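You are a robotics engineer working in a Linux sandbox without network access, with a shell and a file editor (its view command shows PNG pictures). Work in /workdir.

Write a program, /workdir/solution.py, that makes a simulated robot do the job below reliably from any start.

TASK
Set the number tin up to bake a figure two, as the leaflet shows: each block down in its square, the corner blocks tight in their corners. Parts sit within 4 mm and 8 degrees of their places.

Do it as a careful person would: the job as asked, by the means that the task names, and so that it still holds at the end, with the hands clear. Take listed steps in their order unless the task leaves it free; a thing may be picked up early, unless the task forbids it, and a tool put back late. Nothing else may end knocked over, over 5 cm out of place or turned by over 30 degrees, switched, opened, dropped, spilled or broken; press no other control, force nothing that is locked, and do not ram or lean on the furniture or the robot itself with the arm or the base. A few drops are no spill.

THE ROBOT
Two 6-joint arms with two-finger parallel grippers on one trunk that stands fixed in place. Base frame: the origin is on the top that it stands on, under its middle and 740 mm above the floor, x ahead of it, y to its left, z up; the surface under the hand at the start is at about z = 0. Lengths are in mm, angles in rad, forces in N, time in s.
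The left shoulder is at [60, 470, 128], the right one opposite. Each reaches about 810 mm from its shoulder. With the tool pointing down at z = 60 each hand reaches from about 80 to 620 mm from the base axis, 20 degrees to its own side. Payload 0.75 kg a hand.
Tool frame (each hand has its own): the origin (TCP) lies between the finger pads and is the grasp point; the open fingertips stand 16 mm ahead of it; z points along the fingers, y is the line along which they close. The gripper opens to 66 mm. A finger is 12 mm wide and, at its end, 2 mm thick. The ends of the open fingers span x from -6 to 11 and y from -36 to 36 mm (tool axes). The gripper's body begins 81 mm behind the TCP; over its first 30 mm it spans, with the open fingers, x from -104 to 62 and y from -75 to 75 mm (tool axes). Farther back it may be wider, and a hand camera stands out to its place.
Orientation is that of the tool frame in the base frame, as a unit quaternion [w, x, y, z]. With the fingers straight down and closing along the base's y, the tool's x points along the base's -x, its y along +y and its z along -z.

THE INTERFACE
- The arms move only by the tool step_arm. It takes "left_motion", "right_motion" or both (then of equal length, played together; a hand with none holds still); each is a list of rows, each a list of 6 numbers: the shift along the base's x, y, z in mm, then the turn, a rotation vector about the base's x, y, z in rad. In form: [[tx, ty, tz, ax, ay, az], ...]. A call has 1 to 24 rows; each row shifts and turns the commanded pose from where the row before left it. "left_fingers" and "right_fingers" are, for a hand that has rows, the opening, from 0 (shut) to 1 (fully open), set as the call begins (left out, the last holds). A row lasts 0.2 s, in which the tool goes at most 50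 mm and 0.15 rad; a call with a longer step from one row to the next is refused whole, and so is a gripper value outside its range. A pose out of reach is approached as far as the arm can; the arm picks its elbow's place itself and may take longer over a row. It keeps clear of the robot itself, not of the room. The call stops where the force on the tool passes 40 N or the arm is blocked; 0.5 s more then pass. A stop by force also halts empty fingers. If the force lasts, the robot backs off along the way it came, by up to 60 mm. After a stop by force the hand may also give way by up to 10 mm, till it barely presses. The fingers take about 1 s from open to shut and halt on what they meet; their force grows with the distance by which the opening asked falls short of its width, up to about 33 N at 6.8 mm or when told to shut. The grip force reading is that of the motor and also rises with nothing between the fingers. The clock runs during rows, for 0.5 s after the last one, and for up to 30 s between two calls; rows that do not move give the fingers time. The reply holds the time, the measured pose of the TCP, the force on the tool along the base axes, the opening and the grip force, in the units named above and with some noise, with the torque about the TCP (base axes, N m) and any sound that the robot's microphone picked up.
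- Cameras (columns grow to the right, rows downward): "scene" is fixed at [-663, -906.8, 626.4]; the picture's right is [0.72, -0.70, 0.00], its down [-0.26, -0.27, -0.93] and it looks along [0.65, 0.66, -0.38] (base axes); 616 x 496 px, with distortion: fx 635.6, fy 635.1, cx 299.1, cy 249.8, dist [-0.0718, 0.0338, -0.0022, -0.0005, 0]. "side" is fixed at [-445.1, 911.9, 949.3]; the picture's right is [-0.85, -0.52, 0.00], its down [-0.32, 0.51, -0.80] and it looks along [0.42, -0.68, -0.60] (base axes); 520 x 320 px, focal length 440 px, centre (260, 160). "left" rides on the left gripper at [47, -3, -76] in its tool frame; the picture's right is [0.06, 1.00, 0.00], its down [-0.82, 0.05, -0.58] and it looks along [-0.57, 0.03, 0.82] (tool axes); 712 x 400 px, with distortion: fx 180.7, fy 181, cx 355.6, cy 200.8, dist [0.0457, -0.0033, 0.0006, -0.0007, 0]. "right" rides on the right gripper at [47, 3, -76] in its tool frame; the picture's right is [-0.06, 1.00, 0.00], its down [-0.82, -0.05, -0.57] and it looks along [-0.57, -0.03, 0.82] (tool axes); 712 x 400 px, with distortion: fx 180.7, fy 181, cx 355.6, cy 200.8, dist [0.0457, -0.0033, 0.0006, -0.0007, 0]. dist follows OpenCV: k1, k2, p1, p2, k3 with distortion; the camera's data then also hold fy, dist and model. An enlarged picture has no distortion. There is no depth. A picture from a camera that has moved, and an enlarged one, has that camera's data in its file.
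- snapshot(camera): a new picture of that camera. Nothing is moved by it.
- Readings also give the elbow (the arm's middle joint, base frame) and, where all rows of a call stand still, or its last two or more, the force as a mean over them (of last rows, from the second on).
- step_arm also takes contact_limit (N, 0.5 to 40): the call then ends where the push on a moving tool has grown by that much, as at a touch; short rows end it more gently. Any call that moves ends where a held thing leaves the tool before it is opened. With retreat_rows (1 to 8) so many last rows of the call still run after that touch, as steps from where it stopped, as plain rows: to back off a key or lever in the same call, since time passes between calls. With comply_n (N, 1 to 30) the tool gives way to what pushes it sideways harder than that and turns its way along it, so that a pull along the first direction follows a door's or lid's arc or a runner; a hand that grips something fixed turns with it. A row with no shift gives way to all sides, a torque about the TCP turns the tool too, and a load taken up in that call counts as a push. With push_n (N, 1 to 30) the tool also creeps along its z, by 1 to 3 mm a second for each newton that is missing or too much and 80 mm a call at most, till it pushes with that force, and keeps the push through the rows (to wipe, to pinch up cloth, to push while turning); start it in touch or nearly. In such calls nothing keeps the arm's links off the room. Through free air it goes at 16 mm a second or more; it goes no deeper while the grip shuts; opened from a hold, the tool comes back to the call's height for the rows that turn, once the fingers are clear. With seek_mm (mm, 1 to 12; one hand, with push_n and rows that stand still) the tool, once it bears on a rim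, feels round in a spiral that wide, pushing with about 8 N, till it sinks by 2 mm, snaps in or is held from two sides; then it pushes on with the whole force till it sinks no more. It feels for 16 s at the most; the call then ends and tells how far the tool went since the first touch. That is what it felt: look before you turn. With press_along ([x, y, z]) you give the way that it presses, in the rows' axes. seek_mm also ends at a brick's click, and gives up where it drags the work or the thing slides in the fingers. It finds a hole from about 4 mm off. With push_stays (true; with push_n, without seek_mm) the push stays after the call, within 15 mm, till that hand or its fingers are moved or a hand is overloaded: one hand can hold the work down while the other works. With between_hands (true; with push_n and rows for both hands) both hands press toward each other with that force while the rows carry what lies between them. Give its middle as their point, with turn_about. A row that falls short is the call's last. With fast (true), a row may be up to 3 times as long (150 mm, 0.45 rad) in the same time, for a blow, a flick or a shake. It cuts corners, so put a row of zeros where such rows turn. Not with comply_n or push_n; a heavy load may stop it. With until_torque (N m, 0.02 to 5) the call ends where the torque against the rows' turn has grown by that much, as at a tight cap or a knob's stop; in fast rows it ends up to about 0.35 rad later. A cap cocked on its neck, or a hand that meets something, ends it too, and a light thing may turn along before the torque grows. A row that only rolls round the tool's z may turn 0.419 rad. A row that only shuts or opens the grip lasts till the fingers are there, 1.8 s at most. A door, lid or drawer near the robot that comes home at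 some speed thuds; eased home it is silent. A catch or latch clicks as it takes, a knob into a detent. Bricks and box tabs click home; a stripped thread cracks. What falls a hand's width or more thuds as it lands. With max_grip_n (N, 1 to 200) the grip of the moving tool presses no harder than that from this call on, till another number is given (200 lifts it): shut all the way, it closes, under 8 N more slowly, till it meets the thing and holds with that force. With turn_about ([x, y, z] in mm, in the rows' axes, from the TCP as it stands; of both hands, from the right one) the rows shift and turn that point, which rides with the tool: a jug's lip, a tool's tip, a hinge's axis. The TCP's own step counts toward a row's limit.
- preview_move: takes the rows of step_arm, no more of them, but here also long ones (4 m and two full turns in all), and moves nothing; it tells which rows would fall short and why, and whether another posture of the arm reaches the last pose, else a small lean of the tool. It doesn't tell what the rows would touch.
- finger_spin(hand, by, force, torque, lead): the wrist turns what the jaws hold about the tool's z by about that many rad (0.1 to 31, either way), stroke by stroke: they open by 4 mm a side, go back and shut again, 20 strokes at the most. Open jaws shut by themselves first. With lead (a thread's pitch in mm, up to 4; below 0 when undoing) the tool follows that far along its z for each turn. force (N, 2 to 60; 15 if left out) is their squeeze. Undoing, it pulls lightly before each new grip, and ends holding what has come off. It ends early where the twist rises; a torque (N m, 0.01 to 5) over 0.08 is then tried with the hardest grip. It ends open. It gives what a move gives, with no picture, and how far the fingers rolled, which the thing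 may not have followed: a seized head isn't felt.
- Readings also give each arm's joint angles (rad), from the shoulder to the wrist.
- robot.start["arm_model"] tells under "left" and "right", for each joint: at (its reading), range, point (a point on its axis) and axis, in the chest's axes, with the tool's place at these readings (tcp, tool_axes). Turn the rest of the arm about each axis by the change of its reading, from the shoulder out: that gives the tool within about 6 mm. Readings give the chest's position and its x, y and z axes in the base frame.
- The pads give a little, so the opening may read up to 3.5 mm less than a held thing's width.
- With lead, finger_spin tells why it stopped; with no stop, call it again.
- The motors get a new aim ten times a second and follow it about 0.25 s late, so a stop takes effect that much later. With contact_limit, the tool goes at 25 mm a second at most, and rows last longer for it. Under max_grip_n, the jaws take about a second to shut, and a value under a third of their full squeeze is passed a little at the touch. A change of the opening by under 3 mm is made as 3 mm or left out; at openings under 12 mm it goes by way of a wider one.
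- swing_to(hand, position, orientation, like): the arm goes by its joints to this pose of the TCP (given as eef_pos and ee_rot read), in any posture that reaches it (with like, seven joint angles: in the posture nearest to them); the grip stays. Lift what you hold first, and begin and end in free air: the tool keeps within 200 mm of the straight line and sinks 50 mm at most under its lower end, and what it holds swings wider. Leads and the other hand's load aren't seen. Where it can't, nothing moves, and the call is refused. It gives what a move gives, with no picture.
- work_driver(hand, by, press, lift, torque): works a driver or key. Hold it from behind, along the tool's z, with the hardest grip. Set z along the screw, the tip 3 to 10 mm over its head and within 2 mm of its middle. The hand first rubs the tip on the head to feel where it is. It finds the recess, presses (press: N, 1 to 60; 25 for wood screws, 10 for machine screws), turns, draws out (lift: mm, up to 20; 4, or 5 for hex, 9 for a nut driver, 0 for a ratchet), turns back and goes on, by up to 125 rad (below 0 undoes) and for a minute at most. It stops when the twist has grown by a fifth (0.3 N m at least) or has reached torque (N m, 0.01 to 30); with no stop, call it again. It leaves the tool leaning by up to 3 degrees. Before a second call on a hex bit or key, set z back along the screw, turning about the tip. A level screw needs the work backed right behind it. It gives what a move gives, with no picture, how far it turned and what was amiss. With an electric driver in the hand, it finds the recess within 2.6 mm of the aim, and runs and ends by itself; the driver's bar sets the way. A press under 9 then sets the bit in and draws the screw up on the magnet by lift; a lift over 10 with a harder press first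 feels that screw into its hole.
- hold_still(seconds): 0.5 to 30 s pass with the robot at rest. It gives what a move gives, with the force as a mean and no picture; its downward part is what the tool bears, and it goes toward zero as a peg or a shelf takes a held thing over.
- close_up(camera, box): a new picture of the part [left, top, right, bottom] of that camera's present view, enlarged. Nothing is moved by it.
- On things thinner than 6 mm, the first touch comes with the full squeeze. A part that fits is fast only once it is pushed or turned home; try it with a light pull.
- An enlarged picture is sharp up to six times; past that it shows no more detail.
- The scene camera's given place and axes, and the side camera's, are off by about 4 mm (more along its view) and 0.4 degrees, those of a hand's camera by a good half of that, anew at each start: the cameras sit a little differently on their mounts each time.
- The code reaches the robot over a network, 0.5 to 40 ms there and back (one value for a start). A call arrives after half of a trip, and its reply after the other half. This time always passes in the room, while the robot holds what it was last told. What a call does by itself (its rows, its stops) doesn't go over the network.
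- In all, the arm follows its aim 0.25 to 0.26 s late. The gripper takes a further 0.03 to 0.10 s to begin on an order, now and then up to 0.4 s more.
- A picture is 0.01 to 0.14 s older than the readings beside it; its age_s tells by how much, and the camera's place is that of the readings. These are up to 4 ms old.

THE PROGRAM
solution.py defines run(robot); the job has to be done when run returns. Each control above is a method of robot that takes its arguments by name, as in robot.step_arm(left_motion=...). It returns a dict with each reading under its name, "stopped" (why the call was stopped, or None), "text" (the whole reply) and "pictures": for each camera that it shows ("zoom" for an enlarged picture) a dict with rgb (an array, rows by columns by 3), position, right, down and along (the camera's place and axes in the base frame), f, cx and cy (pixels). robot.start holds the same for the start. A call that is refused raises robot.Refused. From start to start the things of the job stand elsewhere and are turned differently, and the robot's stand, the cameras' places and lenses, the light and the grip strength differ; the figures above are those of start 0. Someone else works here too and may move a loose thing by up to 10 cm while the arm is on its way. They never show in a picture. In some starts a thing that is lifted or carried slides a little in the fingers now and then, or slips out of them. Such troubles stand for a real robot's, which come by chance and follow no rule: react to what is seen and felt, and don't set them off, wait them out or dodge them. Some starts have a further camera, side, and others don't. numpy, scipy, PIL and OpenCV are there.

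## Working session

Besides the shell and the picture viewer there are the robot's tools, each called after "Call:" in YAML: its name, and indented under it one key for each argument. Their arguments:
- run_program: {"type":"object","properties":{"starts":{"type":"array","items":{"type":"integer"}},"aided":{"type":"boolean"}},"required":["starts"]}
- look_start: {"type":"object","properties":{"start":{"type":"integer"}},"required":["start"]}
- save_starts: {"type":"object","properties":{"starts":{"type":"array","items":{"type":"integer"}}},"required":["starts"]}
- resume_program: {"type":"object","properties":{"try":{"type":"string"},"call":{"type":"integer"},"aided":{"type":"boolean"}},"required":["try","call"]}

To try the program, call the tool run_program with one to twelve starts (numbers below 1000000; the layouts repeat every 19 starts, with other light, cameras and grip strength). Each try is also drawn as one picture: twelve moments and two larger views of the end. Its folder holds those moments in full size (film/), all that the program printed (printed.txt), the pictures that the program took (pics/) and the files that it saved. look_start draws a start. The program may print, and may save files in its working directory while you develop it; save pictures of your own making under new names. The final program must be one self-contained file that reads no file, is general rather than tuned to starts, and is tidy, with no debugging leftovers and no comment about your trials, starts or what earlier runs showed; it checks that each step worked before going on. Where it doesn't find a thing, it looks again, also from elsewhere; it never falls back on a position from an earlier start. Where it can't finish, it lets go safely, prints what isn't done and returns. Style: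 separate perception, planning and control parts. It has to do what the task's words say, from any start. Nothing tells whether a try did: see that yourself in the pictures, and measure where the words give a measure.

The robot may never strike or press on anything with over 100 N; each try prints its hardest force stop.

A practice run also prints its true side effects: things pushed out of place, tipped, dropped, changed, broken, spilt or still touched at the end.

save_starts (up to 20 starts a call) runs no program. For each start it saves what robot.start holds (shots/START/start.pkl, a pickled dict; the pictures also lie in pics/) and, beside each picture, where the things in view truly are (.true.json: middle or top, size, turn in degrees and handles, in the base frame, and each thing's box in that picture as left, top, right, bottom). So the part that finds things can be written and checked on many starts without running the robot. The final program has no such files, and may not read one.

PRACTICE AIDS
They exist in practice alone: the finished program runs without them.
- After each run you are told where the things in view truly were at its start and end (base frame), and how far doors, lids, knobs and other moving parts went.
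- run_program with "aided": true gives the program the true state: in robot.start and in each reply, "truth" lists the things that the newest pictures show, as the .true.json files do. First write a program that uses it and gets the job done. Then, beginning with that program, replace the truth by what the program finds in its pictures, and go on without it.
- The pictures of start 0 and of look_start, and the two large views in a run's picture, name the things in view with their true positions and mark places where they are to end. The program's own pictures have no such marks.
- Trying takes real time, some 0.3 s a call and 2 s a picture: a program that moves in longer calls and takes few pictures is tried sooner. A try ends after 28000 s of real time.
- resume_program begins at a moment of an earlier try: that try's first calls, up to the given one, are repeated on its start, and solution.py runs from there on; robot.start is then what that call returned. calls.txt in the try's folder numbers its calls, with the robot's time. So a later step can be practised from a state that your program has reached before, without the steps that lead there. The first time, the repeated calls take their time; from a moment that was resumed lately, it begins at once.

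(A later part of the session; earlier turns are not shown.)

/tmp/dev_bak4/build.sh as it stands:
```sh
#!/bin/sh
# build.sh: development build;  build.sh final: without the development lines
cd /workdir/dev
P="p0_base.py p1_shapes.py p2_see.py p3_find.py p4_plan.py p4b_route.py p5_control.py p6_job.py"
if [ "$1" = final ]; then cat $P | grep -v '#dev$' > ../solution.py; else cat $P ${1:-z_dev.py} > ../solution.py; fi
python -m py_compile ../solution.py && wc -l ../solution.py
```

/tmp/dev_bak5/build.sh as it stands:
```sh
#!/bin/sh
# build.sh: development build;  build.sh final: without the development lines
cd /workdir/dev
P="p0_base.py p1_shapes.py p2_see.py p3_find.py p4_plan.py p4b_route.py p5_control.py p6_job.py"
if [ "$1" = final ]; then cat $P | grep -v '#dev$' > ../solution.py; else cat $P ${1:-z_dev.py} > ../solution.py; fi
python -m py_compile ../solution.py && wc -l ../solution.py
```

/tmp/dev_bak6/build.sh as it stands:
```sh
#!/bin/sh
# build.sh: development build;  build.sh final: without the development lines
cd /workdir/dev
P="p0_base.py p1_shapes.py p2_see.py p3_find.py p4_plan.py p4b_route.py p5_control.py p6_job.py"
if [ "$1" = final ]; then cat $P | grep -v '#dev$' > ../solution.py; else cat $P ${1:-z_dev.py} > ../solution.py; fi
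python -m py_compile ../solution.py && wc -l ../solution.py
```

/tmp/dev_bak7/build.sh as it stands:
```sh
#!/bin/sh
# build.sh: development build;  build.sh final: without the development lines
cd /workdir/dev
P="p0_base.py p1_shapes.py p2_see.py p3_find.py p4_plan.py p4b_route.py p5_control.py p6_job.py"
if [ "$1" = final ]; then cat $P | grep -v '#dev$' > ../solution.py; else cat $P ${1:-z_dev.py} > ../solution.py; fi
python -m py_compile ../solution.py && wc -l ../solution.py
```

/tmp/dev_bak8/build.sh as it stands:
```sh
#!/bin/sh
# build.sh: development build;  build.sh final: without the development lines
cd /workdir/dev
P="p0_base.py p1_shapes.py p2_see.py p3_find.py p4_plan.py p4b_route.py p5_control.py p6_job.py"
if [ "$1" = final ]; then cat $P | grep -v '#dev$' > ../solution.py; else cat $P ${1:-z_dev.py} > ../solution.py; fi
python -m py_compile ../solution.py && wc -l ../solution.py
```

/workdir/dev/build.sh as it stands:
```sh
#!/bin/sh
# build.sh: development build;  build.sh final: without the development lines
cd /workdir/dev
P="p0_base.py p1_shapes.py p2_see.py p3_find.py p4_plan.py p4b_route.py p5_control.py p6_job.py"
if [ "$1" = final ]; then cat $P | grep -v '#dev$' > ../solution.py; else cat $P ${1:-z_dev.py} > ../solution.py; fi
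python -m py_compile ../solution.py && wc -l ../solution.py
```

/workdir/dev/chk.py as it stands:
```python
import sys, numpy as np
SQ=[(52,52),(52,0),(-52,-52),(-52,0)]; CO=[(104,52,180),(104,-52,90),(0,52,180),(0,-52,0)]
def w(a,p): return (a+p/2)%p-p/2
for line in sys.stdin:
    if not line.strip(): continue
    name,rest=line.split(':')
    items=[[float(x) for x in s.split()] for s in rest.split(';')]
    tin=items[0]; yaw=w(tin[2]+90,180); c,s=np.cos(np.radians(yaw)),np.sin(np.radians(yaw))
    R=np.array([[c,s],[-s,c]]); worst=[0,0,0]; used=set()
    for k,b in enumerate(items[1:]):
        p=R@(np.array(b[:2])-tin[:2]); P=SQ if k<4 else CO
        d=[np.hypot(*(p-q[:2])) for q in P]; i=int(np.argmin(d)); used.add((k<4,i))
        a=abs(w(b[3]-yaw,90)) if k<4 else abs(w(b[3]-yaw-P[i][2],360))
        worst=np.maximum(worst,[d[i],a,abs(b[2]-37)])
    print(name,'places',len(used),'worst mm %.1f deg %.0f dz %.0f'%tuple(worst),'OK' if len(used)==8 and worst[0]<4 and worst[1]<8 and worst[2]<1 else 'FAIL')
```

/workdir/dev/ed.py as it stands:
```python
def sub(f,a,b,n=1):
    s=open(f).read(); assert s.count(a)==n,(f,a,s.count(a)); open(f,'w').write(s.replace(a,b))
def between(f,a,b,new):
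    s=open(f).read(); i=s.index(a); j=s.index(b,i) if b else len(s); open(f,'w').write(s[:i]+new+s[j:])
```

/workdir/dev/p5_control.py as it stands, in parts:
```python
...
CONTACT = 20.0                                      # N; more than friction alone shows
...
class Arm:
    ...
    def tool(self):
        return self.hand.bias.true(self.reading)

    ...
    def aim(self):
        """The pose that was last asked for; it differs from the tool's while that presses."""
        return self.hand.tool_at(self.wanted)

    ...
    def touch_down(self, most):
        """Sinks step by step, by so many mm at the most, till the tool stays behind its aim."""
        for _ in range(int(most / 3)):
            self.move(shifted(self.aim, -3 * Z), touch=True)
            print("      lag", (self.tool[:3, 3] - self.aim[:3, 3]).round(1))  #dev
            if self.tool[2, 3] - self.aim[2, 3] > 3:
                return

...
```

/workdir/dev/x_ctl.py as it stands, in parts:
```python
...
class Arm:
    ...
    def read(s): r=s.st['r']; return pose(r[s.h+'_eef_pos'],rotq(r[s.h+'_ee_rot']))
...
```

```bash
cd /workdir/dev; python - <<'EOF'
from ed import *
sub('p5_control.py','''        """Sinks step by step, by so many mm at the most, till the tool stays behind its aim."""
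''','''        """Sinks step by step, by so many mm at the most, till the tool is held up."""
''')
sub('p5_control.py','''            if self.tool[2, 3] - self.aim[2, 3] > 3:
''','''            if self.tool[2, 3] - self.aim[2, 3] > 3 or self.force > CONTACT:
''')
EOF
./build.sh final; cd ..; cp solution.py /tmp/final_v2.py; diff /tmp/final_v1.py solution.py; awk 'length>110 {print FNR": "length}' solution.py; grep -n "print(\|open(\|truth\|pickle\|#dev" solution.py; python -c "import solution"
```

```text
2374 ../solution.py
1453a1454,1460
> def edge_costs(scene, block, tools, openings):
>     """Near a board's edge the fingers should stay above the board, even if the block lies beside it."""
>     if np.all(scene.off_edges(block.middle[None]) > 60):
>         return 0.0
>     return 0.6 * np.maximum(-gripper_room(tools, openings, [], block.lowest + BOARD_TOP), 0)
> 
> 
1553a1561
>         by_edge = edge_costs(scene, block, twins[:, None] @ grasps.tools, grasps.openings)
1556c1564
<             costs += onward[hand] if onward else 0
---
>             costs += by_edge + (onward[hand] if onward else 0)
1678a1687
> CONTACT = 20.0                                      # N; more than friction alone shows
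1752a1762,1765
>     @property
>     def force(self):
>         return length(self.link.readings[f"{self.side}_contact_force"])
> 
1784,1785c1797,1798
<         self.wanted, self.touching = way[-1], touch
<         if not touch:
---
>         self.wanted, self.touching = way[-1], touch or self.force > CONTACT
>         if not self.touching:
1831c1844
<         """Sinks step by step, by so many mm at the most, till the tool stays behind its aim."""
---
>         """Sinks step by step, by so many mm at the most, till the tool is held up."""
1834c1847
<             if self.tool[2, 3] - self.aim[2, 3] > 3:
---
>             if self.tool[2, 3] - self.aim[2, 3] > 3 or self.force > CONTACT:
2352:                    print(f"While clearing away: {trouble}.")
2364:                print(f"Trying again: {trouble}.")
2370:            print("Not done:", ", ".join(empty) or "the last look at the tin")
```

Call:
run_program:
  starts: [8000,8001,8002,8003,8004,8005,8006,8007,8008,8009,8010,8011]

```text
start 8000: the program ran to its end; ended at 449 s after 317 calls; force stops 0; side effects: none; picture: runs/032_start8000/film.png
truly, at the start (base frame, mm): number tin middle [281.0, 73.0, 25.0], turned 84.0 degrees; square tin block middle [217.0, 396.0, 39.0], turned 40.0 degrees; square tin block middle [282.0, 257.0, 41.0], turned -97.0 degrees; square tin block middle [321.0, 362.0, 41.0], turned 103.0 degrees; square tin block middle [355.0, 281.0, 41.0], turned 6.0 degrees; corner tin block middle [224.0, -106.0, 38.0], turned -146.0 degrees; corner tin block middle [133.0, -275.0, 33.0], turned 163.0 degrees; corner tin block middle [430.0, -145.0, 41.0], turned 82.0 degrees; corner tin block middle [429.0, -296.0, 25.0], turned -19.0 degrees; square block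 board middle [330.0, 305.0, 4.0], turned -90.0 degrees; corner block board middle [350.0, -153.0, 4.0], turned -81.0 degrees; number tin leaflet middle [599.0, 129.0, 133.0], turned -92.0 degrees
truly, at the end (base frame, mm): number tin middle [281.0, 73.0, 25.0], turned 84.0 degrees; square tin block middle [229.0, 78.0, 37.0], turned 84.0 degrees; square tin block middle [332.0, 68.0, 37.0], turned -96.0 degrees; square tin block middle [225.0, 27.0, 37.0], turned 84.0 degrees; square tin block middle [339.0, 119.0, 37.0], turned -6.0 degrees; corner tin block middle [390.0, 113.0, 37.0], turned 173.0 degrees; corner tin block middle [287.0, 126.0, 37.0], turned 174.0 degrees; corner tin block middle [380.0, 10.0, 37.0], turned 84.0 degrees; corner tin block middle [276.0, 21.0, 37.0], turned -6.0 degrees; square block board middle [330.0, 305.0, 4.0], turned -90.0 degrees; corner block board middle [350.0, -153.0, 4.0], turned -81.0 degrees

start 8001: the program ran to its end; ended at 558 s after 380 calls; force stops 0; side effects: none; picture: runs/032_start8001/film.png
truly, at the start (base frame, mm): number tin middle [257.0, 63.0, 25.0], turned -93.0 degrees; square tin block middle [229.0, 398.0, 41.0], turned -126.0 degrees; square tin block middle [196.0, 241.0, 41.0], turned -69.0 degrees; square tin block middle [339.0, 414.0, 41.0], turned 115.0 degrees; square tin block middle [313.0, 225.0, 41.0], turned 71.0 degrees; corner tin block middle [287.0, -116.0, 41.0], turned 51.0 degrees; corner tin block middle [212.0, -243.0, 41.0], turned 172.0 degrees; corner tin block middle [412.0, -105.0, 0.0], turned -72.0 degrees; corner tin block middle [351.0, -267.0, 41.0], turned -111.0 degrees; corner block board middle [274.0, -169.0, 4.0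], turned -85.0 degrees; square block board middle [282.0, 321.0, 4.0], turned -88.0 degrees; number tin leaflet middle [557.0, 86.0, 133.0], turned -90.0 degrees
truly, at the end (base frame, mm): number tin middle [257.0, 63.0, 25.0], turned -93.0 degrees; square tin block middle [206.0, 65.0, 37.0], turned 87.0 degrees; square tin block middle [202.0, 13.0, 37.0], turned -93.0 degrees; square tin block middle [309.0, 61.0, 37.0], turned 87.0 degrees; square tin block middle [311.0, 113.0, 37.0], turned -93.0 degrees; corner tin block middle [364.0, 111.0, 37.0], turned 177.0 degrees; corner tin block middle [359.0, 7.0, 37.0], turned 87.0 degrees; corner tin block middle [254.0, 10.0, 37.0], turned -2.0 degrees; corner tin block middle [260.0, 115.0, 37.0], turned 177.0 degrees; square block board middle [282.0, 321.0, 4.0], turned -88.0 degrees; corner block board middle [274.0, -169.0, 4.0], turned -85.0 degrees

start 8002: the program ran to its end; ended at 518 s after 353 calls; force stops 0; side effects: none; picture: runs/032_start8002/film.png
truly, at the start (base frame, mm): number tin middle [325.0, 75.0, 25.0], turned -90.0 degrees; square tin block middle [235.0, 390.0, 41.0], turned 7.0 degrees; square tin block middle [280.0, 207.0, 41.0], turned -180.0 degrees; square tin block middle [333.0, 327.0, 41.0], turned 91.0 degrees; square tin block middle [438.0, 326.0, 40.0], turned 52.0 degrees; corner tin block middle [282.0, -107.0, 41.0], turned -90.0 degrees; corner tin block middle [238.0, -295.0, 33.0], turned -48.0 degrees; corner tin block middle [378.0, -107.0, 41.0], turned 95.0 degrees; corner tin block middle [378.0, -203.0, 41.0], turned -175.0 degrees; corner block board middle [330.0, -155.0, 4.0], turned -90.0 degrees; square block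 board middle [330.0, 305.0, 4.0], turned -90.0 degrees; number tin leaflet middle [598.0, 71.0, 133.0], turned -92.0 degrees
truly, at the end (base frame, mm): number tin middle [325.0, 75.0, 25.0], turned -90.0 degrees; square tin block middle [272.0, 75.0, 37.0], turned 0.0 degrees; square tin block middle [377.0, 75.0, 37.0], turned 1.0 degrees; square tin block middle [377.0, 127.0, 37.0], turned 90.0 degrees; square tin block middle [273.0, 23.0, 37.0], turned 1.0 degrees; corner tin block middle [429.0, 128.0, 37.0], turned 180.0 degrees; corner tin block middle [324.0, 23.0, 37.0], turned 0.0 degrees; corner tin block middle [429.0, 22.0, 37.0], turned 90.0 degrees; corner tin block middle [325.0, 128.0, 37.0], turned 180.0 degrees; square block board middle [330.0, 305.0, 4.0], turned -90.0 degrees; corner block board middle [330.0, -155.0, 4.0], turned -90.0 degrees
Trying again: a move was stopped: stopped in row 8 (right hand): the held thing left the tool; the commanded pose is now the measured one.

start 8003: the program ran to its end; ended at 415 s after 277 calls; force stops 0; side effects: none; picture: runs/032_start8003/film.png
truly, at the start (base frame, mm): number tin middle [330.0, 95.0, 25.0], turned -88.0 degrees; square tin block middle [313.0, 314.0, 41.0], turned 166.0 degrees; square tin block middle [311.0, 238.0, 41.0], turned 88.0 degrees; square tin block middle [444.0, 394.0, 38.0], turned -103.0 degrees; square tin block middle [386.0, 271.0, 41.0], turned -176.0 degrees; corner tin block middle [304.0, -49.0, 41.0], turned 88.0 degrees; corner tin block middle [258.0, -233.0, 41.0], turned 130.0 degrees; corner tin block middle [412.0, -107.0, 41.0], turned -59.0 degrees; corner tin block middle [417.0, -233.0, 41.0], turned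 -98.0 degrees; square block board middle [330.0, 305.0, 4.0], turned -90.0 degrees; corner block board middle [330.0, -155.0, 4.0], turned -90.0 degrees; number tin leaflet middle [595.0, 109.0, 133.0], turned -91.0 degrees
truly, at the end (base frame, mm): number tin middle [330.0, 95.0, 25.0], turned -88.0 degrees; square tin block middle [381.0, 149.0, 37.0], turned 3.0 degrees; square tin block middle [383.0, 97.0, 37.0], turned -88.0 degrees; square tin block middle [278.0, 93.0, 37.0], turned 91.0 degrees; square tin block middle [280.0, 41.0, 37.0], turned -88.0 degrees; corner tin block middle [432.0, 149.0, 37.0], turned 180.0 degrees; corner tin block middle [435.0, 47.0, 37.0], turned 92.0 degrees; corner tin block middle [329.0, 147.0, 37.0], turned -179.0 degrees; corner tin block middle [332.0, 43.0, 37.0], turned 3.0 degrees; square block board middle [330.0, 305.0, 4.0], turned -90.0 degrees; corner block board middle [330.0, -155.0, 4.0], turned -90.0 degrees
Trying again: the top left corner does not sit right.

start 8004: the program ran to its end; ended at 737 s after 449 calls; force stops 0; side effects: none; picture: runs/032_start8004/film.png
truly, at the start (base frame, mm): number tin middle [273.0, 38.0, 25.0], turned 88.0 degrees; square tin block middle [269.0, 345.0, 41.0], turned 44.0 degrees; square tin block middle [177.0, 184.0, 41.0], turned 61.0 degrees; square tin block middle [396.0, 277.0, 38.0], turned -85.0 degrees; square tin block middle [387.0, 185.0, 39.0], turned -158.0 degrees; corner tin block middle [282.0, -96.0, 41.0], turned -21.0 degrees; corner tin block middle [153.0, -329.0, 0.0], turned 119.0 degrees; corner tin block middle [423.0, -152.0, 27.0], turned 159.0 degrees; corner tin block middle [351.0, -215.0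, 41.0], turned 20.0 degrees; corner block board middle [279.0, -199.0, 4.0], turned -88.0 degrees; square block board middle [279.0, 252.0, 4.0], turned -92.0 degrees; number tin leaflet middle [539.0, 16.0, 133.0], turned -86.0 degrees
truly, at the end (base frame, mm): number tin middle [273.0, 38.0, 25.0], turned 88.0 degrees; square tin block middle [327.0, 89.0, 37.0], turned -2.0 degrees; square tin block middle [221.0, 40.0, 37.0], turned -3.0 degrees; square tin block middle [326.0, 37.0, 37.0], turned -92.0 degrees; square tin block middle [219.0, -13.0, 37.0], turned 88.0 degrees; corner tin block middle [379.0, 87.0, 37.0], turned 177.0 degrees; corner tin block middle [270.0, -14.0, 37.0], turned -1.0 degrees; corner tin block middle [276.0, 89.0, 37.0], turned 178.0 degrees; corner tin block middle [376.0, -18.0, 37.0], turned 88.0 degrees; square block board middle [279.0, 252.0, 4.0], turned -92.0 degrees; corner block board middle [279.0, -199.0, 4.0], turned -88.0 degrees
Trying again: the square has moved.

start 8005: the program ran to its end; ended at 560 s after 370 calls; force stops 0; side effects: none; picture: runs/032_start8005/film.png
truly, at the start (base frame, mm): number tin middle [201.0, -17.0, 25.0], turned -88.0 degrees; square tin block middle [199.0, 315.0, 41.0], turned 4.0 degrees; square tin block middle [138.0, 154.0, 41.0], turned -61.0 degrees; square tin block middle [304.0, 235.0, 41.0], turned 39.0 degrees; square tin block middle [266.0, 137.0, 41.0], turned -106.0 degrees; corner tin block middle [182.0, -207.0, 41.0], turned -90.0 degrees; corner tin block middle [203.0, -398.0, 25.0], turned 19.0 degrees; corner tin block middle [275.0, -181.0, 41.0], turned -39.0 degrees; corner tin block middle [351.0, -330.0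, 37.0], turned 0.0 degrees; number tin leaflet middle [476.0, -39.0, 133.0], turned -96.0 degrees; corner block board middle [230.0, -255.0, 4.0], turned -90.0 degrees; square block board middle [236.0, 218.0, 4.0], turned -92.0 degrees
truly, at the end (base frame, mm): number tin middle [201.0, -17.0, 25.0], turned -88.0 degrees; square tin block middle [150.0, -72.0, 37.0], turned 92.0 degrees; square tin block middle [149.0, -19.0, 37.0], turned 2.0 degrees; square tin block middle [253.0, -14.0, 37.0], turned -88.0 degrees; square tin block middle [251.0, 38.0, 37.0], turned 93.0 degrees; corner tin block middle [302.0, 40.0, 37.0], turned -177.0 degrees; corner tin block middle [202.0, -70.0, 37.0], turned 2.0 degrees; corner tin block middle [308.0, -66.0, 37.0], turned 92.0 degrees; corner tin block middle [199.0, 35.0, 37.0], turned -178.0 degrees; corner block board middle [230.0, -255.0, 4.0], turned -90.0 degrees; square block board middle [236.0, 218.0, 4.0], turned -92.0 degrees

start 8006: the program ran to its end; ended at 420 s after 295 calls; force stops 0; side effects: none; picture: runs/032_start8006/film.png
truly, at the start (base frame, mm): number tin middle [325.0, 75.0, 25.0], turned -90.0 degrees; square tin block middle [316.0, 411.0, 41.0], turned -113.0 degrees; square tin block middle [256.0, 278.0, 41.0], turned -27.0 degrees; square tin block middle [399.0, 340.0, 41.0], turned -7.0 degrees; square tin block middle [367.0, 215.0, 39.0], turned -112.0 degrees; corner tin block middle [240.0, -56.0, 41.0], turned 96.0 degrees; corner tin block middle [300.0, -237.0, 41.0], turned -76.0 degrees; corner tin block middle [367.0, -63.0, 41.0], turned 24.0 degrees; corner tin block middle [420.0, -225.0, 41.0], turned -104.0 degrees; corner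 block board middle [330.0, -155.0, 4.0], turned -90.0 degrees; square block board middle [325.0, 327.0, 4.0], turned -92.0 degrees; number tin leaflet middle [575.0, 96.0, 133.0], turned -91.0 degrees
truly, at the end (base frame, mm): number tin middle [325.0, 75.0, 25.0], turned -90.0 degrees; square tin block middle [377.0, 127.0, 37.0], turned -89.0 degrees; square tin block middle [377.0, 75.0, 37.0], turned 179.0 degrees; square tin block middle [273.0, 24.0, 37.0], turned 0.0 degrees; square tin block middle [273.0, 75.0, 37.0], turned -91.0 degrees; corner tin block middle [429.0, 127.0, 37.0], turned 178.0 degrees; corner tin block middle [430.0, 22.0, 37.0], turned 90.0 degrees; corner tin block middle [324.0, 23.0, 37.0], turned 1.0 degrees; corner tin block middle [325.0, 126.0, 37.0], turned 180.0 degrees; square block board middle [325.0, 327.0, 4.0], turned -92.0 degrees; corner block board middle [330.0, -155.0, 4.0], turned -90.0 degrees

start 8007: the program ran to its end; ended at 439 s after 311 calls; force stops 0; side effects: none; picture: runs/032_start8007/film.png
truly, at the start (base frame, mm): number tin middle [202.0, 28.0, 25.0], turned -96.0 degrees; square tin block middle [136.0, 343.0, 41.0], turned 74.0 degrees; square tin block middle [113.0, 208.0, 38.0], turned 108.0 degrees; square tin block middle [265.0, 329.0, 41.0], turned 154.0 degrees; square tin block middle [261.0, 209.0, 41.0], turned -90.0 degrees; corner tin block middle [169.0, -188.0, 41.0], turned 130.0 degrees; corner tin block middle [188.0, -282.0, 41.0], turned 108.0 degrees; corner tin block middle [343.0, -192.0, 41.0], turned -117.0 degrees; corner tin block middle [269.0, -145.0, 41.0], turned -60.0 degrees; number tin leaflet middle [503.0, 40.0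, 133.0], turned -90.0 degrees; square block board middle [230.0, 255.0, 4.0], turned -90.0 degrees; corner block board middle [241.0, -197.0, 4.0], turned -87.0 degrees
truly, at the end (base frame, mm): number tin middle [202.0, 28.0, 25.0], turned -96.0 degrees; square tin block middle [145.0, -19.0, 37.0], turned 174.0 degrees; square tin block middle [150.0, 33.0, 37.0], turned 84.0 degrees; square tin block middle [259.0, 74.0, 37.0], turned -96.0 degrees; square tin block middle [254.0, 22.0, 37.0], turned -97.0 degrees; corner tin block middle [301.0, -35.0, 37.0], turned 84.0 degrees; corner tin block middle [196.0, -24.0, 37.0], turned -6.0 degrees; corner tin block middle [208.0, 79.0, 37.0], turned 174.0 degrees; corner tin block middle [312.0, 69.0, 37.0], turned 175.0 degrees; square block board middle [230.0, 255.0, 4.0], turned -90.0 degrees; corner block board middle [241.0, -197.0, 4.0], turned -87.0 degrees
Trying again: the block met something on its way into the tin.

start 8008: the program ran to its end; ended at 509 s after 337 calls; force stops 0; side effects: none; picture: runs/032_start8008/film.png
truly, at the start (base frame, mm): number tin middle [306.0, 28.0, 25.0], turned -93.0 degrees; square tin block middle [300.0, 329.0, 41.0], turned -88.0 degrees; square tin block middle [257.0, 238.0, 41.0], turned -84.0 degrees; square tin block middle [423.0, 291.0, 41.0], turned 77.0 degrees; square tin block middle [371.0, 217.0, 41.0], turned -94.0 degrees; corner tin block middle [201.0, -91.0, 25.0], turned -118.0 degrees; corner tin block middle [232.0, -328.0, 33.0], turned -66.0 degrees; corner tin block middle [317.0, -209.0, 41.0], turned -102.0 degrees; corner tin block middle [402.0, -289.0, 41.0], turned -16.0 degrees; corner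 block board middle [324.0, -207.0, 4.0], turned -110.0 degrees; square block board middle [326.0, 268.0, 4.0], turned -94.0 degrees; number tin leaflet middle [576.0, -22.0, 133.0], turned -89.0 degrees
truly, at the end (base frame, mm): number tin middle [307.0, 28.0, 25.0], turned -93.0 degrees; square tin block middle [254.0, 30.0, 37.0], turned -92.0 degrees; square tin block middle [360.0, 79.0, 37.0], turned 87.0 degrees; square tin block middle [358.0, 27.0, 37.0], turned -3.0 degrees; square tin block middle [253.0, -21.0, 37.0], turned -92.0 degrees; corner tin block middle [304.0, -24.0, 37.0], turned -2.0 degrees; corner tin block middle [409.0, -28.0, 37.0], turned 87.0 degrees; corner tin block middle [309.0, 81.0, 37.0], turned 177.0 degrees; corner tin block middle [413.0, 76.0, 37.0], turned 177.0 degrees; square block board middle [326.0, 268.0, 4.0], turned -94.0 degrees; corner block board middle [324.0, -207.0, 4.0], turned -110.0 degrees

start 8009: the program ran to its end; ended at 406 s after 271 calls; force stops 0; side effects: none; picture: runs/032_start8009/film.png
truly, at the start (base frame, mm): number tin middle [325.0, 75.0, 25.0], turned -90.0 degrees; square tin block middle [228.0, 398.0, 39.0], turned -139.0 degrees; square tin block middle [267.0, 233.0, 41.0], turned 166.0 degrees; square tin block middle [397.0, 394.0, 41.0], turned -108.0 degrees; square tin block middle [409.0, 204.0, 38.0], turned -100.0 degrees; corner tin block middle [287.0, -118.0, 41.0], turned -100.0 degrees; corner tin block middle [208.0, -305.0, 33.0], turned -104.0 degrees; corner tin block middle [435.0, -64.0, 41.0], turned -43.0 degrees; corner tin block middle [410.0, -164.0, 41.0], turned -57.0 degrees; corner block board middle [330.0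, -155.0, 4.0], turned -90.0 degrees; square block board middle [345.0, 315.0, 4.0], turned -88.0 degrees; number tin leaflet middle [600.0, 111.0, 133.0], turned -89.0 degrees
truly, at the end (base frame, mm): number tin middle [325.0, 75.0, 25.0], turned -90.0 degrees; square tin block middle [274.0, 74.0, 37.0], turned 89.0 degrees; square tin block middle [377.0, 75.0, 37.0], turned 1.0 degrees; square tin block middle [377.0, 127.0, 37.0], turned -89.0 degrees; square tin block middle [273.0, 23.0, 37.0], turned 1.0 degrees; corner tin block middle [430.0, 128.0, 37.0], turned -180.0 degrees; corner tin block middle [429.0, 23.0, 37.0], turned 90.0 degrees; corner tin block middle [325.0, 128.0, 37.0], turned 180.0 degrees; corner tin block middle [326.0, 22.0, 37.0], turned 0.0 degrees; square block board middle [345.0, 315.0, 4.0], turned -88.0 degrees; corner block board middle [330.0, -155.0, 4.0], turned -90.0 degrees

start 8010: the program ran to its end; ended at 437 s after 295 calls; force stops 0; side effects: none; picture: runs/032_start8010/film.png
truly, at the start (base frame, mm): number tin middle [251.0, 77.0, 25.0], turned -90.0 degrees; square tin block middle [232.0, 353.0, 41.0], turned -86.0 degrees; square tin block middle [193.0, 257.0, 41.0], turned 31.0 degrees; square tin block middle [389.0, 401.0, 40.0], turned 37.0 degrees; square tin block middle [315.0, 230.0, 41.0], turned -23.0 degrees; corner tin block middle [248.0, -131.0, 41.0], turned 27.0 degrees; corner tin block middle [164.0, -284.0, 37.0], turned 63.0 degrees; corner tin block middle [353.0, -71.0, 41.0], turned -135.0 degrees; corner tin block middle [395.0, -235.0, 37.0], turned 6.0 degrees; number tin leaflet middle [533.0, 88.0, 133.0], turned -94.0 degrees; corner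 block board middle [275.0, -175.0, 4.0], turned -90.0 degrees; square block board middle [280.0, 305.0, 4.0], turned -90.0 degrees
truly, at the end (base frame, mm): number tin middle [251.0, 77.0, 25.0], turned -90.0 degrees; square tin block middle [199.0, 78.0, 37.0], turned -180.0 degrees; square tin block middle [302.0, 77.0, 37.0], turned 179.0 degrees; square tin block middle [199.0, 25.0, 37.0], turned 180.0 degrees; square tin block middle [302.0, 130.0, 37.0], turned 1.0 degrees; corner tin block middle [251.0, 130.0, 37.0], turned -180.0 degrees; corner tin block middle [251.0, 25.0, 37.0], turned 1.0 degrees; corner tin block middle [355.0, 129.0, 37.0], turned -180.0 degrees; corner tin block middle [356.0, 26.0, 37.0], turned 90.0 degrees; square block board middle [280.0, 305.0, 4.0], turned -90.0 degrees; corner block board middle [275.0, -175.0, 4.0], turned -90.0 degrees
Trying again: the corner is no longer where it was.
Trying again: the corner has moved.

start 8011: the program ran to its end; ended at 514 s after 358 calls; force stops 0; side effects: none; picture: runs/032_start8011/film.png
truly, at the start (base frame, mm): number tin middle [268.0, 9.0, 25.0], turned -90.0 degrees; square tin block middle [219.0, 355.0, 41.0], turned 69.0 degrees; square tin block middle [195.0, 255.0, 41.0], turned 14.0 degrees; square tin block middle [300.0, 314.0, 41.0], turned 145.0 degrees; square tin block middle [317.0, 157.0, 41.0], turned 34.0 degrees; corner tin block middle [183.0, -158.0, 41.0], turned 177.0 degrees; corner tin block middle [188.0, -334.0, 33.0], turned 78.0 degrees; corner tin block middle [384.0, -167.0, 41.0], turned -85.0 degrees; corner tin block middle [377.0, -307.0, 41.0], turned -85.0 degrees; number tin leaflet middle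 [525.0, 8.0, 133.0], turned -90.0 degrees; square block board middle [266.0, 254.0, 4.0], turned -103.0 degrees; corner block board middle [280.0, -205.0, 4.0], turned -90.0 degrees
truly, at the end (base frame, mm): number tin middle [268.0, 9.0, 25.0], turned -90.0 degrees; square tin block middle [216.0, 9.0, 37.0], turned 0.0 degrees; square tin block middle [320.0, 10.0, 37.0], turned 179.0 degrees; square tin block middle [216.0, -43.0, 37.0], turned 90.0 degrees; square tin block middle [320.0, 61.0, 37.0], turned -180.0 degrees; corner tin block middle [372.0, -43.0, 37.0], turned 90.0 degrees; corner tin block middle [267.0, -44.0, 37.0], turned 0.0 degrees; corner tin block middle [372.0, 62.0, 37.0], turned 179.0 degrees; corner tin block middle [269.0, 62.0, 37.0], turned -179.0 degrees; square block board middle [266.0, 254.0, 4.0], turned -103.0 degrees; corner block board middle [280.0, -205.0, 4.0], turned -90.0 degrees
Trying again: the tin is not where it was.
Trying again: the tin is not where it was.
```

```bash
cd /workdir; python dev/chk.py <<'EOF'
8000: 281 73 84; 229 78 37 84; 332 68 37 -96; 225 27 37 84; 339 119 37 -6; 390 113 37 173; 287 126 37 174; 380 10 37 84; 276 21 37 -6
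8001: 257 63 -93; 206 65 37 87; 202 13 37 -93; 309 61 37 87; 311 113 37 -93; 364 111 37 177; 359 7 37 87; 254 10 37 -2; 260 115 37 177
8002: 325 75 -90; 272 75 37 0; 377 75 37 1; 377 127 37 90; 273 23 37 1; 429 128 37 180; 324 23 37 0; 429 22 37 90; 325 128 37 180
8003: 330 95 -88; 381 149 37 3; 383 97 37 -88; 278 93 37 91; 280 41 37 -88; 432 149 37 180; 435 47 37 92; 329 147 37 -179; 332 43 37 3
8004: 273 38 88; 327 89 37 -2; 221 40 37 -3; 326 37 37 -92; 219 -13 37 88; 379 87 37 177; 270 -14 37 -1; 276 89 37 178; 376 -18 37 88
8005: 201 -17 -88; 150 -72 37 92; 149 -19 37 2; 253 -14 37 -88; 251 38 37 93; 302 40 37 -177; 202 -70 37 2; 308 -66 37 92; 199 35 37 -178
8006: 325 75 -90; 377 127 37 -89; 377 75 37 179; 273 24 37 0; 273 75 37 -91; 429 127 37 178; 430 22 37 90; 324 23 37 1; 325 126 37 180
8007: 202 28 -96; 145 -19 37 174; 150 33 37 84; 259 74 37 -96; 254 22 37 -97; 301 -35 37 84; 196 -24 37 -6; 208 79 37 174; 312 69 37 175
8008: 307 28 -93; 254 30 37 -92; 360 79 37 87; 358 27 37 -3; 253 -21 37 -92; 304 -24 37 -2; 409 -28 37 87; 309 81 37 177; 413 76 37 177
8009: 325 75 -90; 274 74 37 89; 377 75 37 1; 377 127 37 -89; 273 23 37 1; 430 128 37 -180; 429 23 37 90; 325 128 37 180; 326 22 37 0
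8010: 251 77 -90; 199 78 37 -180; 302 77 37 179; 199 25 37 180; 302 130 37 1; 251 130 37 -180; 251 25 37 1; 355 129 37 -180; 356 26 37 90
8011: 268 9 -90; 216 9 37 0; 320 10 37 179; 216 -43 37 90; 320 61 37 -180; 372 -43 37 90; 267 -44 37 0; 372 62 37 179; 269 62 37 -179
EOF
python - <<'EOF'
import cv2,glob,os,json,numpy as np
d='runs/032_start8011'
fs=sorted([f for f in glob.glob(d+'/pics/*.png') if not os.path.basename(f).startswith('000')],key=lambda f:int(os.path.basename(f).split('_')[0]))
print(len(fs)); print(open(fs[60][:-3]+'json').read())
ims=[]
for f in fs[56:80]:
    im=cv2.resize(cv2.imread(f),(374,209),interpolation=cv2.INTER_AREA); cv2.putText(im,os.path.basename(f)[:3],(5,20),0,0.7,(0,255,255),2); ims.append(im)
cv2.imwrite('/tmp/v.png',np.vstack([np.hstack(ims[i:i+4]) for i in range(0,24,4)]))
EOF
```

```text
8000 places 8 worst mm 1.4 deg 1 dz 0 OK
8001 places 8 worst mm 1.6 deg 1 dz 0 OK
8002 places 8 worst mm 1.0 deg 1 dz 0 OK
8003 places 8 worst mm 1.6 deg 2 dz 0 OK
8004 places 8 worst mm 1.5 deg 1 dz 0 OK
8005 places 8 worst mm 1.8 deg 1 dz 0 OK
8006 places 8 worst mm 1.4 deg 2 dz 0 OK
8007 places 8 worst mm 1.1 deg 1 dz 0 OK
8008 places 8 worst mm 2.4 deg 1 dz 0 OK
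8009 places 8 worst mm 1.4 deg 1 dz 0 OK
8010 places 8 worst mm 1.4 deg 1 dz 0 OK
8011 places 8 worst mm 1.4 deg 1 dz 0 OK
131
{"position": [357.8, 5.4, 132.1], "right": [-0.9688, 0.2442, -0.0439], "down": [0.092, 0.5175, 0.8507], "along": [0.2306, 0.8201, -0.5238], "f": 375.3, "cx": 354.5, "cy": 397.5, "age_s": 0.036}
```

View /tmp/v.png

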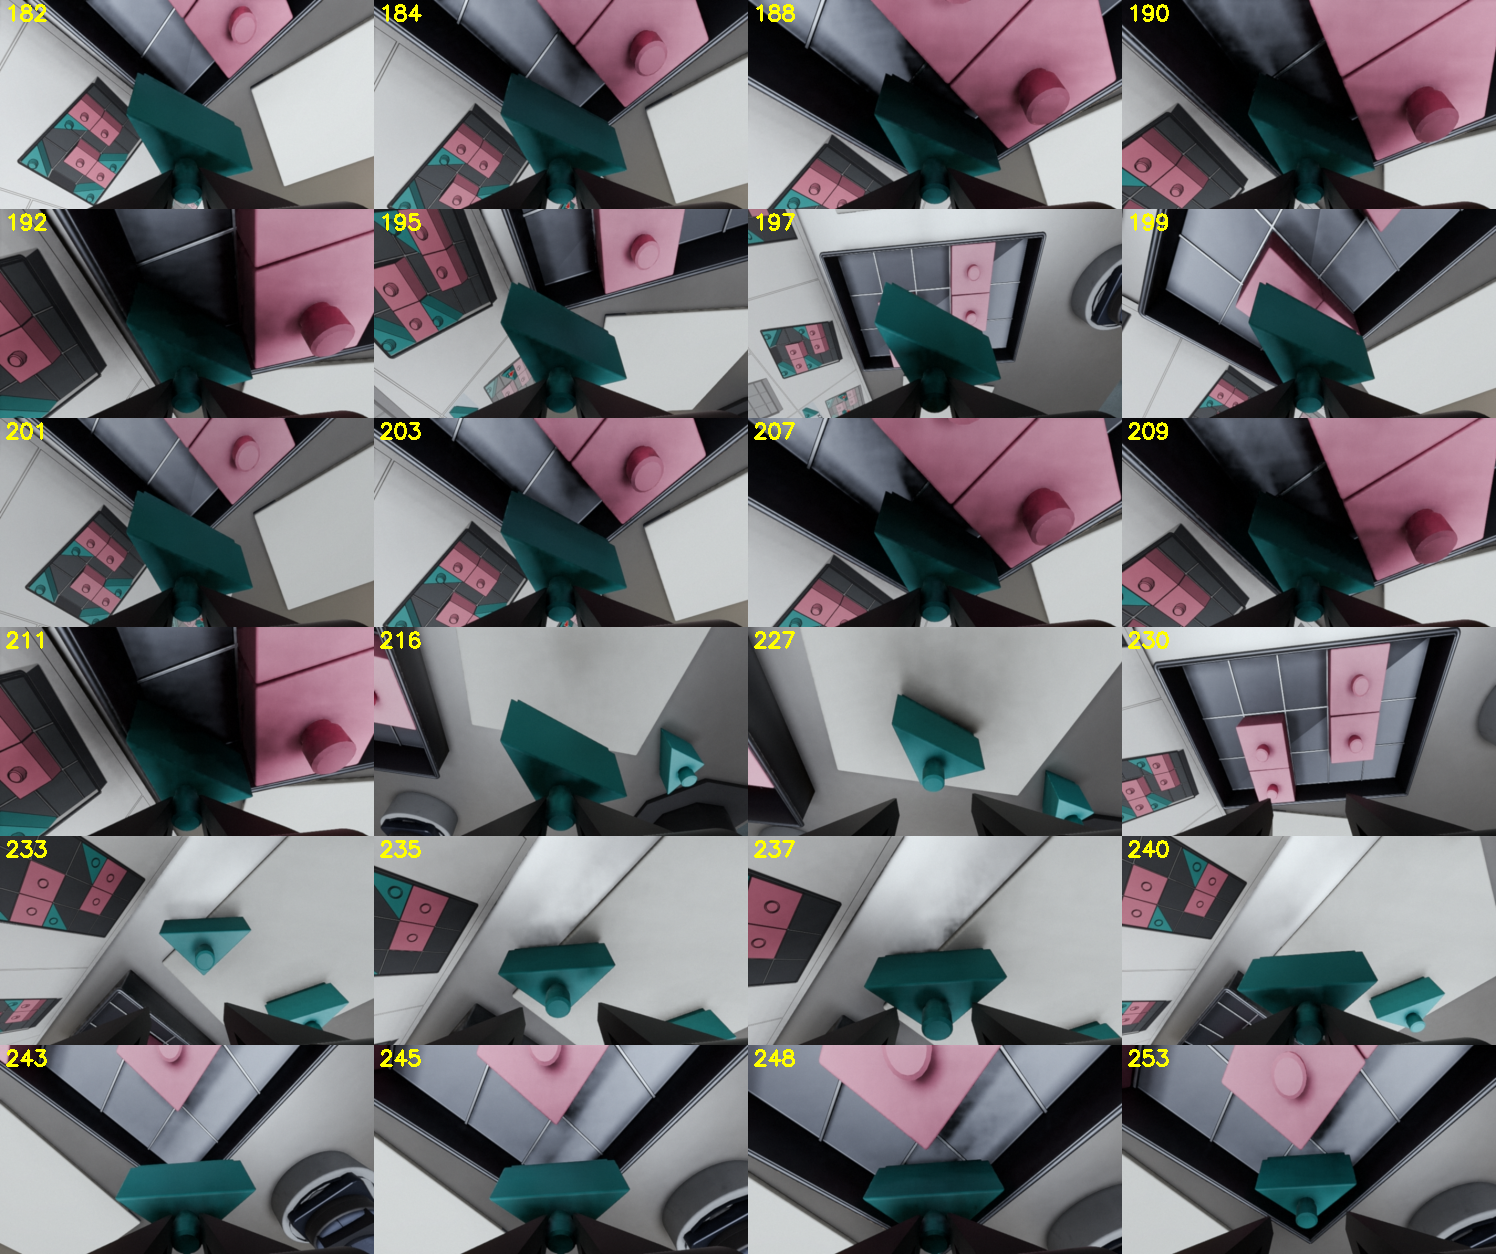

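```bash
cd /workdir/dev; ./build.sh; sed -n '/^def fit_shape/,/^def best_apart/p' /tmp/final_v2.py
```

```text
2432 ../solution.py
def fit_shape(view, shape, guess, obstacles, reach, leeway, riders=()):
    """Moves a shape from a guessed pose till its lines lie on those of the picture.

    reach (mm) is how far the lines are first looked for. leeway tells how far the guess may
    be off: in mm along, and in rad about, the base's three axes. With obstacles None, not
    even the fingers count as hiding anything. riders are things in the shape's frame that
    go along with it and help with their lines.
    """
    at, stiffness = guess, np.diag(1 / np.asarray(leeway, float) ** 2)
    middle = shape.points.mean(0)
    for stage in (*(reach * 0.6 ** np.arange(np.log(1.2 / reach) / np.log(0.6))), 1.0, 0.8):
        aboard = [Thing(rider.shape, at @ rider.pose) for rider in riders]
        lines = own = match_lines(view, shape, at, obstacles + aboard if aboard else obstacles, stage)
        if own is None:
            return Fit(at, 0, 0.0)
        for rider in aboard:
            others = [Thing(shape, at), *obstacles, *(other for other in aboard if other is not rider)]
            lines = lines + match_lines(view, rider.shape, rider.pose, others, stage)
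        pivot = apply(at, middle)
        pixels, slack = view.project(lines.points), lines.reach / 4
        pull = np.stack([dot(view.project(lines.points + 0.1 * axis) - pixels, lines.across)
                         for axis in np.eye(3)], -1) / 0.1
        rows = np.c_[pull, np.cross(lines.points - pivot, pull)]
        moved = np.r_[pivot - apply(guess, middle), difference(guess, at)[1]]
        misses = lines.gaps / 2
        for _ in range(6):
            weights = lines.found * lines.weights / (slack ** 2 + misses ** 2) / 2
            change = np.linalg.solve(rows.T @ (rows * weights[:, None]) + stiffness,
                                     rows.T @ (weights * lines.gaps) - stiffness @ moved)
            misses = lines.gaps - rows @ change
        at = shifted(turned(at, change[3:], pivot), change[:3])
    hits = own.weights @ (own.found & (np.abs(misses) < 2 * slack)[:len(own.found)])
    return Fit(at, round(hits), hits / own.weights.sum())


def line_scores(view, shape, poses, blocked, tolerance, every=4):
    """For each pose, how many line points have an edge of the picture near, and how many show."""
    points, tangents = shape.points[::every], shape.tangents[::every]
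    near, showing = np.zeros((2, len(poses)))
    for i in range(0, len(poses), 2000):
        some = poses[i:i + 2000]
        eyes = np.einsum("nji,nj->ni", some[:, :3, :3], view.eye - some[:, :3, 3])
        pixels = view.project(apply(some, points))
        run = view.project(apply(some, points + tangents)) - pixels
        direction = np.round(np.arctan2(run[..., 1], run[..., 0]) * DIRECTIONS / np.pi).astype(int)
        cells = view.cells(pixels)
        shows = shape.facing(eyes)[0][:, ::every] & view.frames(pixels) & ~blocked[cells]
        limit = max(2.0, tolerance * view.scale(some[:, :3, 3].mean(0)))
        distance = view.edge_distances[(direction % DIRECTIONS, *cells)]
        near[i:i + 2000] = np.sum(shows * np.maximum(1 - distance / limit, 0), 1)
        showing[i:i + 2000] = shows.sum(1)
    return near, showing


def best_apart(poses, scores, points, count, apart):
```

Call:
run_program:
  starts: [8011,8007,8003,8030]
  aided: true

```text
start 8011: the program ran to its end; ended at 435 s after 309 calls; force stops 0; side effects: none; picture: runs/033_start8011/film.png
truly, at the start (base frame, mm): number tin middle [268.0, 9.0, 25.0], turned -90.0 degrees; square tin block middle [219.0, 355.0, 41.0], turned 69.0 degrees; square tin block middle [195.0, 255.0, 41.0], turned 14.0 degrees; square tin block middle [300.0, 314.0, 41.0], turned 145.0 degrees; square tin block middle [317.0, 157.0, 41.0], turned 34.0 degrees; corner tin block middle [183.0, -158.0, 41.0], turned 177.0 degrees; corner tin block middle [188.0, -334.0, 33.0], turned 78.0 degrees; corner tin block middle [384.0, -167.0, 41.0], turned -85.0 degrees; corner tin block middle [377.0, -307.0, 41.0], turned -85.0 degrees; number tin leaflet middle [525.0, 8.0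, 133.0], turned -90.0 degrees; square block board middle [266.0, 254.0, 4.0], turned -103.0 degrees; corner block board middle [280.0, -205.0, 4.0], turned -90.0 degrees
truly, at the end (base frame, mm): number tin middle [268.0, 9.0, 25.0], turned -90.0 degrees; square tin block middle [216.0, 9.0, 37.0], turned 1.0 degrees; square tin block middle [320.0, 9.0, 37.0], turned -180.0 degrees; square tin block middle [216.0, -43.0, 37.0], turned 89.0 degrees; square tin block middle [320.0, 61.0, 37.0], turned -180.0 degrees; corner tin block middle [372.0, 61.0, 37.0], turned -179.0 degrees; corner tin block middle [267.0, -43.0, 37.0], turned 0.0 degrees; corner tin block middle [372.0, -43.0, 37.0], turned 89.0 degrees; corner tin block middle [269.0, 62.0, 37.0], turned -180.0 degrees; square block board middle [266.0, 254.0, 4.0], turned -103.0 degrees; corner block board middle [280.0, -205.0, 4.0], turned -90.0 degrees
calls 309 looks 110 real s 866

start 8007: the program ran to its end; ended at 377 s after 272 calls; force stops 0; side effects: none; picture: runs/033_start8007/film.png
truly, at the start (base frame, mm): number tin middle [202.0, 28.0, 25.0], turned -96.0 degrees; square tin block middle [136.0, 343.0, 41.0], turned 74.0 degrees; square tin block middle [113.0, 208.0, 38.0], turned 108.0 degrees; square tin block middle [265.0, 329.0, 41.0], turned 154.0 degrees; square tin block middle [261.0, 209.0, 41.0], turned -90.0 degrees; corner tin block middle [169.0, -188.0, 41.0], turned 130.0 degrees; corner tin block middle [188.0, -282.0, 41.0], turned 108.0 degrees; corner tin block middle [343.0, -192.0, 41.0], turned -117.0 degrees; corner tin block middle [269.0, -145.0, 41.0], turned -60.0 degrees; number tin leaflet middle [503.0, 40.0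, 133.0], turned -90.0 degrees; square block board middle [230.0, 255.0, 4.0], turned -90.0 degrees; corner block board middle [241.0, -197.0, 4.0], turned -87.0 degrees
truly, at the end (base frame, mm): number tin middle [202.0, 28.0, 25.0], turned -96.0 degrees; square tin block middle [151.0, 34.0, 37.0], turned 174.0 degrees; square tin block middle [146.0, -18.0, 37.0], turned 173.0 degrees; square tin block middle [254.0, 22.0, 37.0], turned -96.0 degrees; square tin block middle [260.0, 74.0, 37.0], turned -95.0 degrees; corner tin block middle [208.0, 79.0, 37.0], turned 175.0 degrees; corner tin block middle [301.0, -34.0, 37.0], turned 84.0 degrees; corner tin block middle [197.0, -24.0, 37.0], turned -7.0 degrees; corner tin block middle [312.0, 70.0, 37.0], turned 174.0 degrees; square block board middle [230.0, 255.0, 4.0], turned -90.0 degrees; corner block board middle [241.0, -197.0, 4.0], turned -87.0 degrees
calls 272 looks 100 real s 774

start 8003: the program ran to its end; ended at 432 s after 289 calls; force stops 0; side effects: none; picture: runs/033_start8003/film.png
truly, at the start (base frame, mm): number tin middle [330.0, 95.0, 25.0], turned -88.0 degrees; square tin block middle [313.0, 314.0, 41.0], turned 166.0 degrees; square tin block middle [311.0, 238.0, 41.0], turned 88.0 degrees; square tin block middle [444.0, 394.0, 38.0], turned -103.0 degrees; square tin block middle [386.0, 271.0, 41.0], turned -176.0 degrees; corner tin block middle [304.0, -49.0, 41.0], turned 88.0 degrees; corner tin block middle [258.0, -233.0, 41.0], turned 130.0 degrees; corner tin block middle [412.0, -107.0, 41.0], turned -59.0 degrees; corner tin block middle [417.0, -233.0, 41.0], turned -98.0 degrees; square block board middle [330.0, 305.0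, 4.0], turned -90.0 degrees; corner block board middle [330.0, -155.0, 4.0], turned -90.0 degrees; number tin leaflet middle [595.0, 109.0, 133.0], turned -91.0 degrees
truly, at the end (base frame, mm): number tin middle [330.0, 94.0, 25.0], turned -88.0 degrees; square tin block middle [280.0, 40.0, 37.0], turned -178.0 degrees; square tin block middle [380.0, 149.0, 37.0], turned -88.0 degrees; square tin block middle [278.0, 92.0, 37.0], turned 92.0 degrees; square tin block middle [383.0, 97.0, 37.0], turned 2.0 degrees; corner tin block middle [432.0, 149.0, 37.0], turned 180.0 degrees; corner tin block middle [435.0, 46.0, 37.0], turned 91.0 degrees; corner tin block middle [329.0, 147.0, 37.0], turned -178.0 degrees; corner tin block middle [332.0, 43.0, 37.0], turned 3.0 degrees; square block board middle [330.0, 305.0, 4.0], turned -90.0 degrees; corner block board middle [330.0, -155.0, 4.0], turned -90.0 degrees
Trying again: the top left corner does not sit right.
calls 289 looks 105 real s 845

start 8030: the program ran to its end; ended at 432 s after 299 calls; force stops 0; side effects: none; picture: runs/033_start8030/film.png
truly, at the start (base frame, mm): number tin middle [268.0, 9.0, 25.0], turned -90.0 degrees; square tin block middle [219.0, 355.0, 41.0], turned 69.0 degrees; square tin block middle [195.0, 255.0, 41.0], turned 14.0 degrees; square tin block middle [300.0, 314.0, 41.0], turned 145.0 degrees; square tin block middle [317.0, 157.0, 41.0], turned 34.0 degrees; corner tin block middle [183.0, -158.0, 41.0], turned 177.0 degrees; corner tin block middle [188.0, -334.0, 33.0], turned 78.0 degrees; corner tin block middle [384.0, -167.0, 41.0], turned -85.0 degrees; corner tin block middle [377.0, -307.0, 41.0], turned -85.0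 degrees; number tin leaflet middle [525.0, 8.0, 133.0], turned -90.0 degrees; corner block board middle [280.0, -205.0, 4.0], turned -90.0 degrees; square block board middle [266.0, 254.0, 4.0], turned -103.0 degrees
truly, at the end (base frame, mm): number tin middle [268.0, 9.0, 25.0], turned -90.0 degrees; square tin block middle [215.0, 9.0, 37.0], turned 0.0 degrees; square tin block middle [319.0, 62.0, 37.0], turned 180.0 degrees; square tin block middle [216.0, -42.0, 37.0], turned 180.0 degrees; square tin block middle [320.0, 9.0, 37.0], turned -180.0 degrees; corner tin block middle [268.0, 62.0, 37.0], turned 180.0 degrees; corner tin block middle [267.0, -42.0, 37.0], turned 1.0 degrees; corner tin block middle [372.0, 60.0, 37.0], turned 179.0 degrees; corner tin block middle [372.0, -44.0, 37.0], turned 90.0 degrees; square block board middle [266.0, 254.0, 4.0], turned -103.0 degrees; corner block board middle [280.0, -205.0, 4.0], turned -90.0 degrees
Trying again: the corner is no longer where it was.
calls 299 looks 112 real s 858
```

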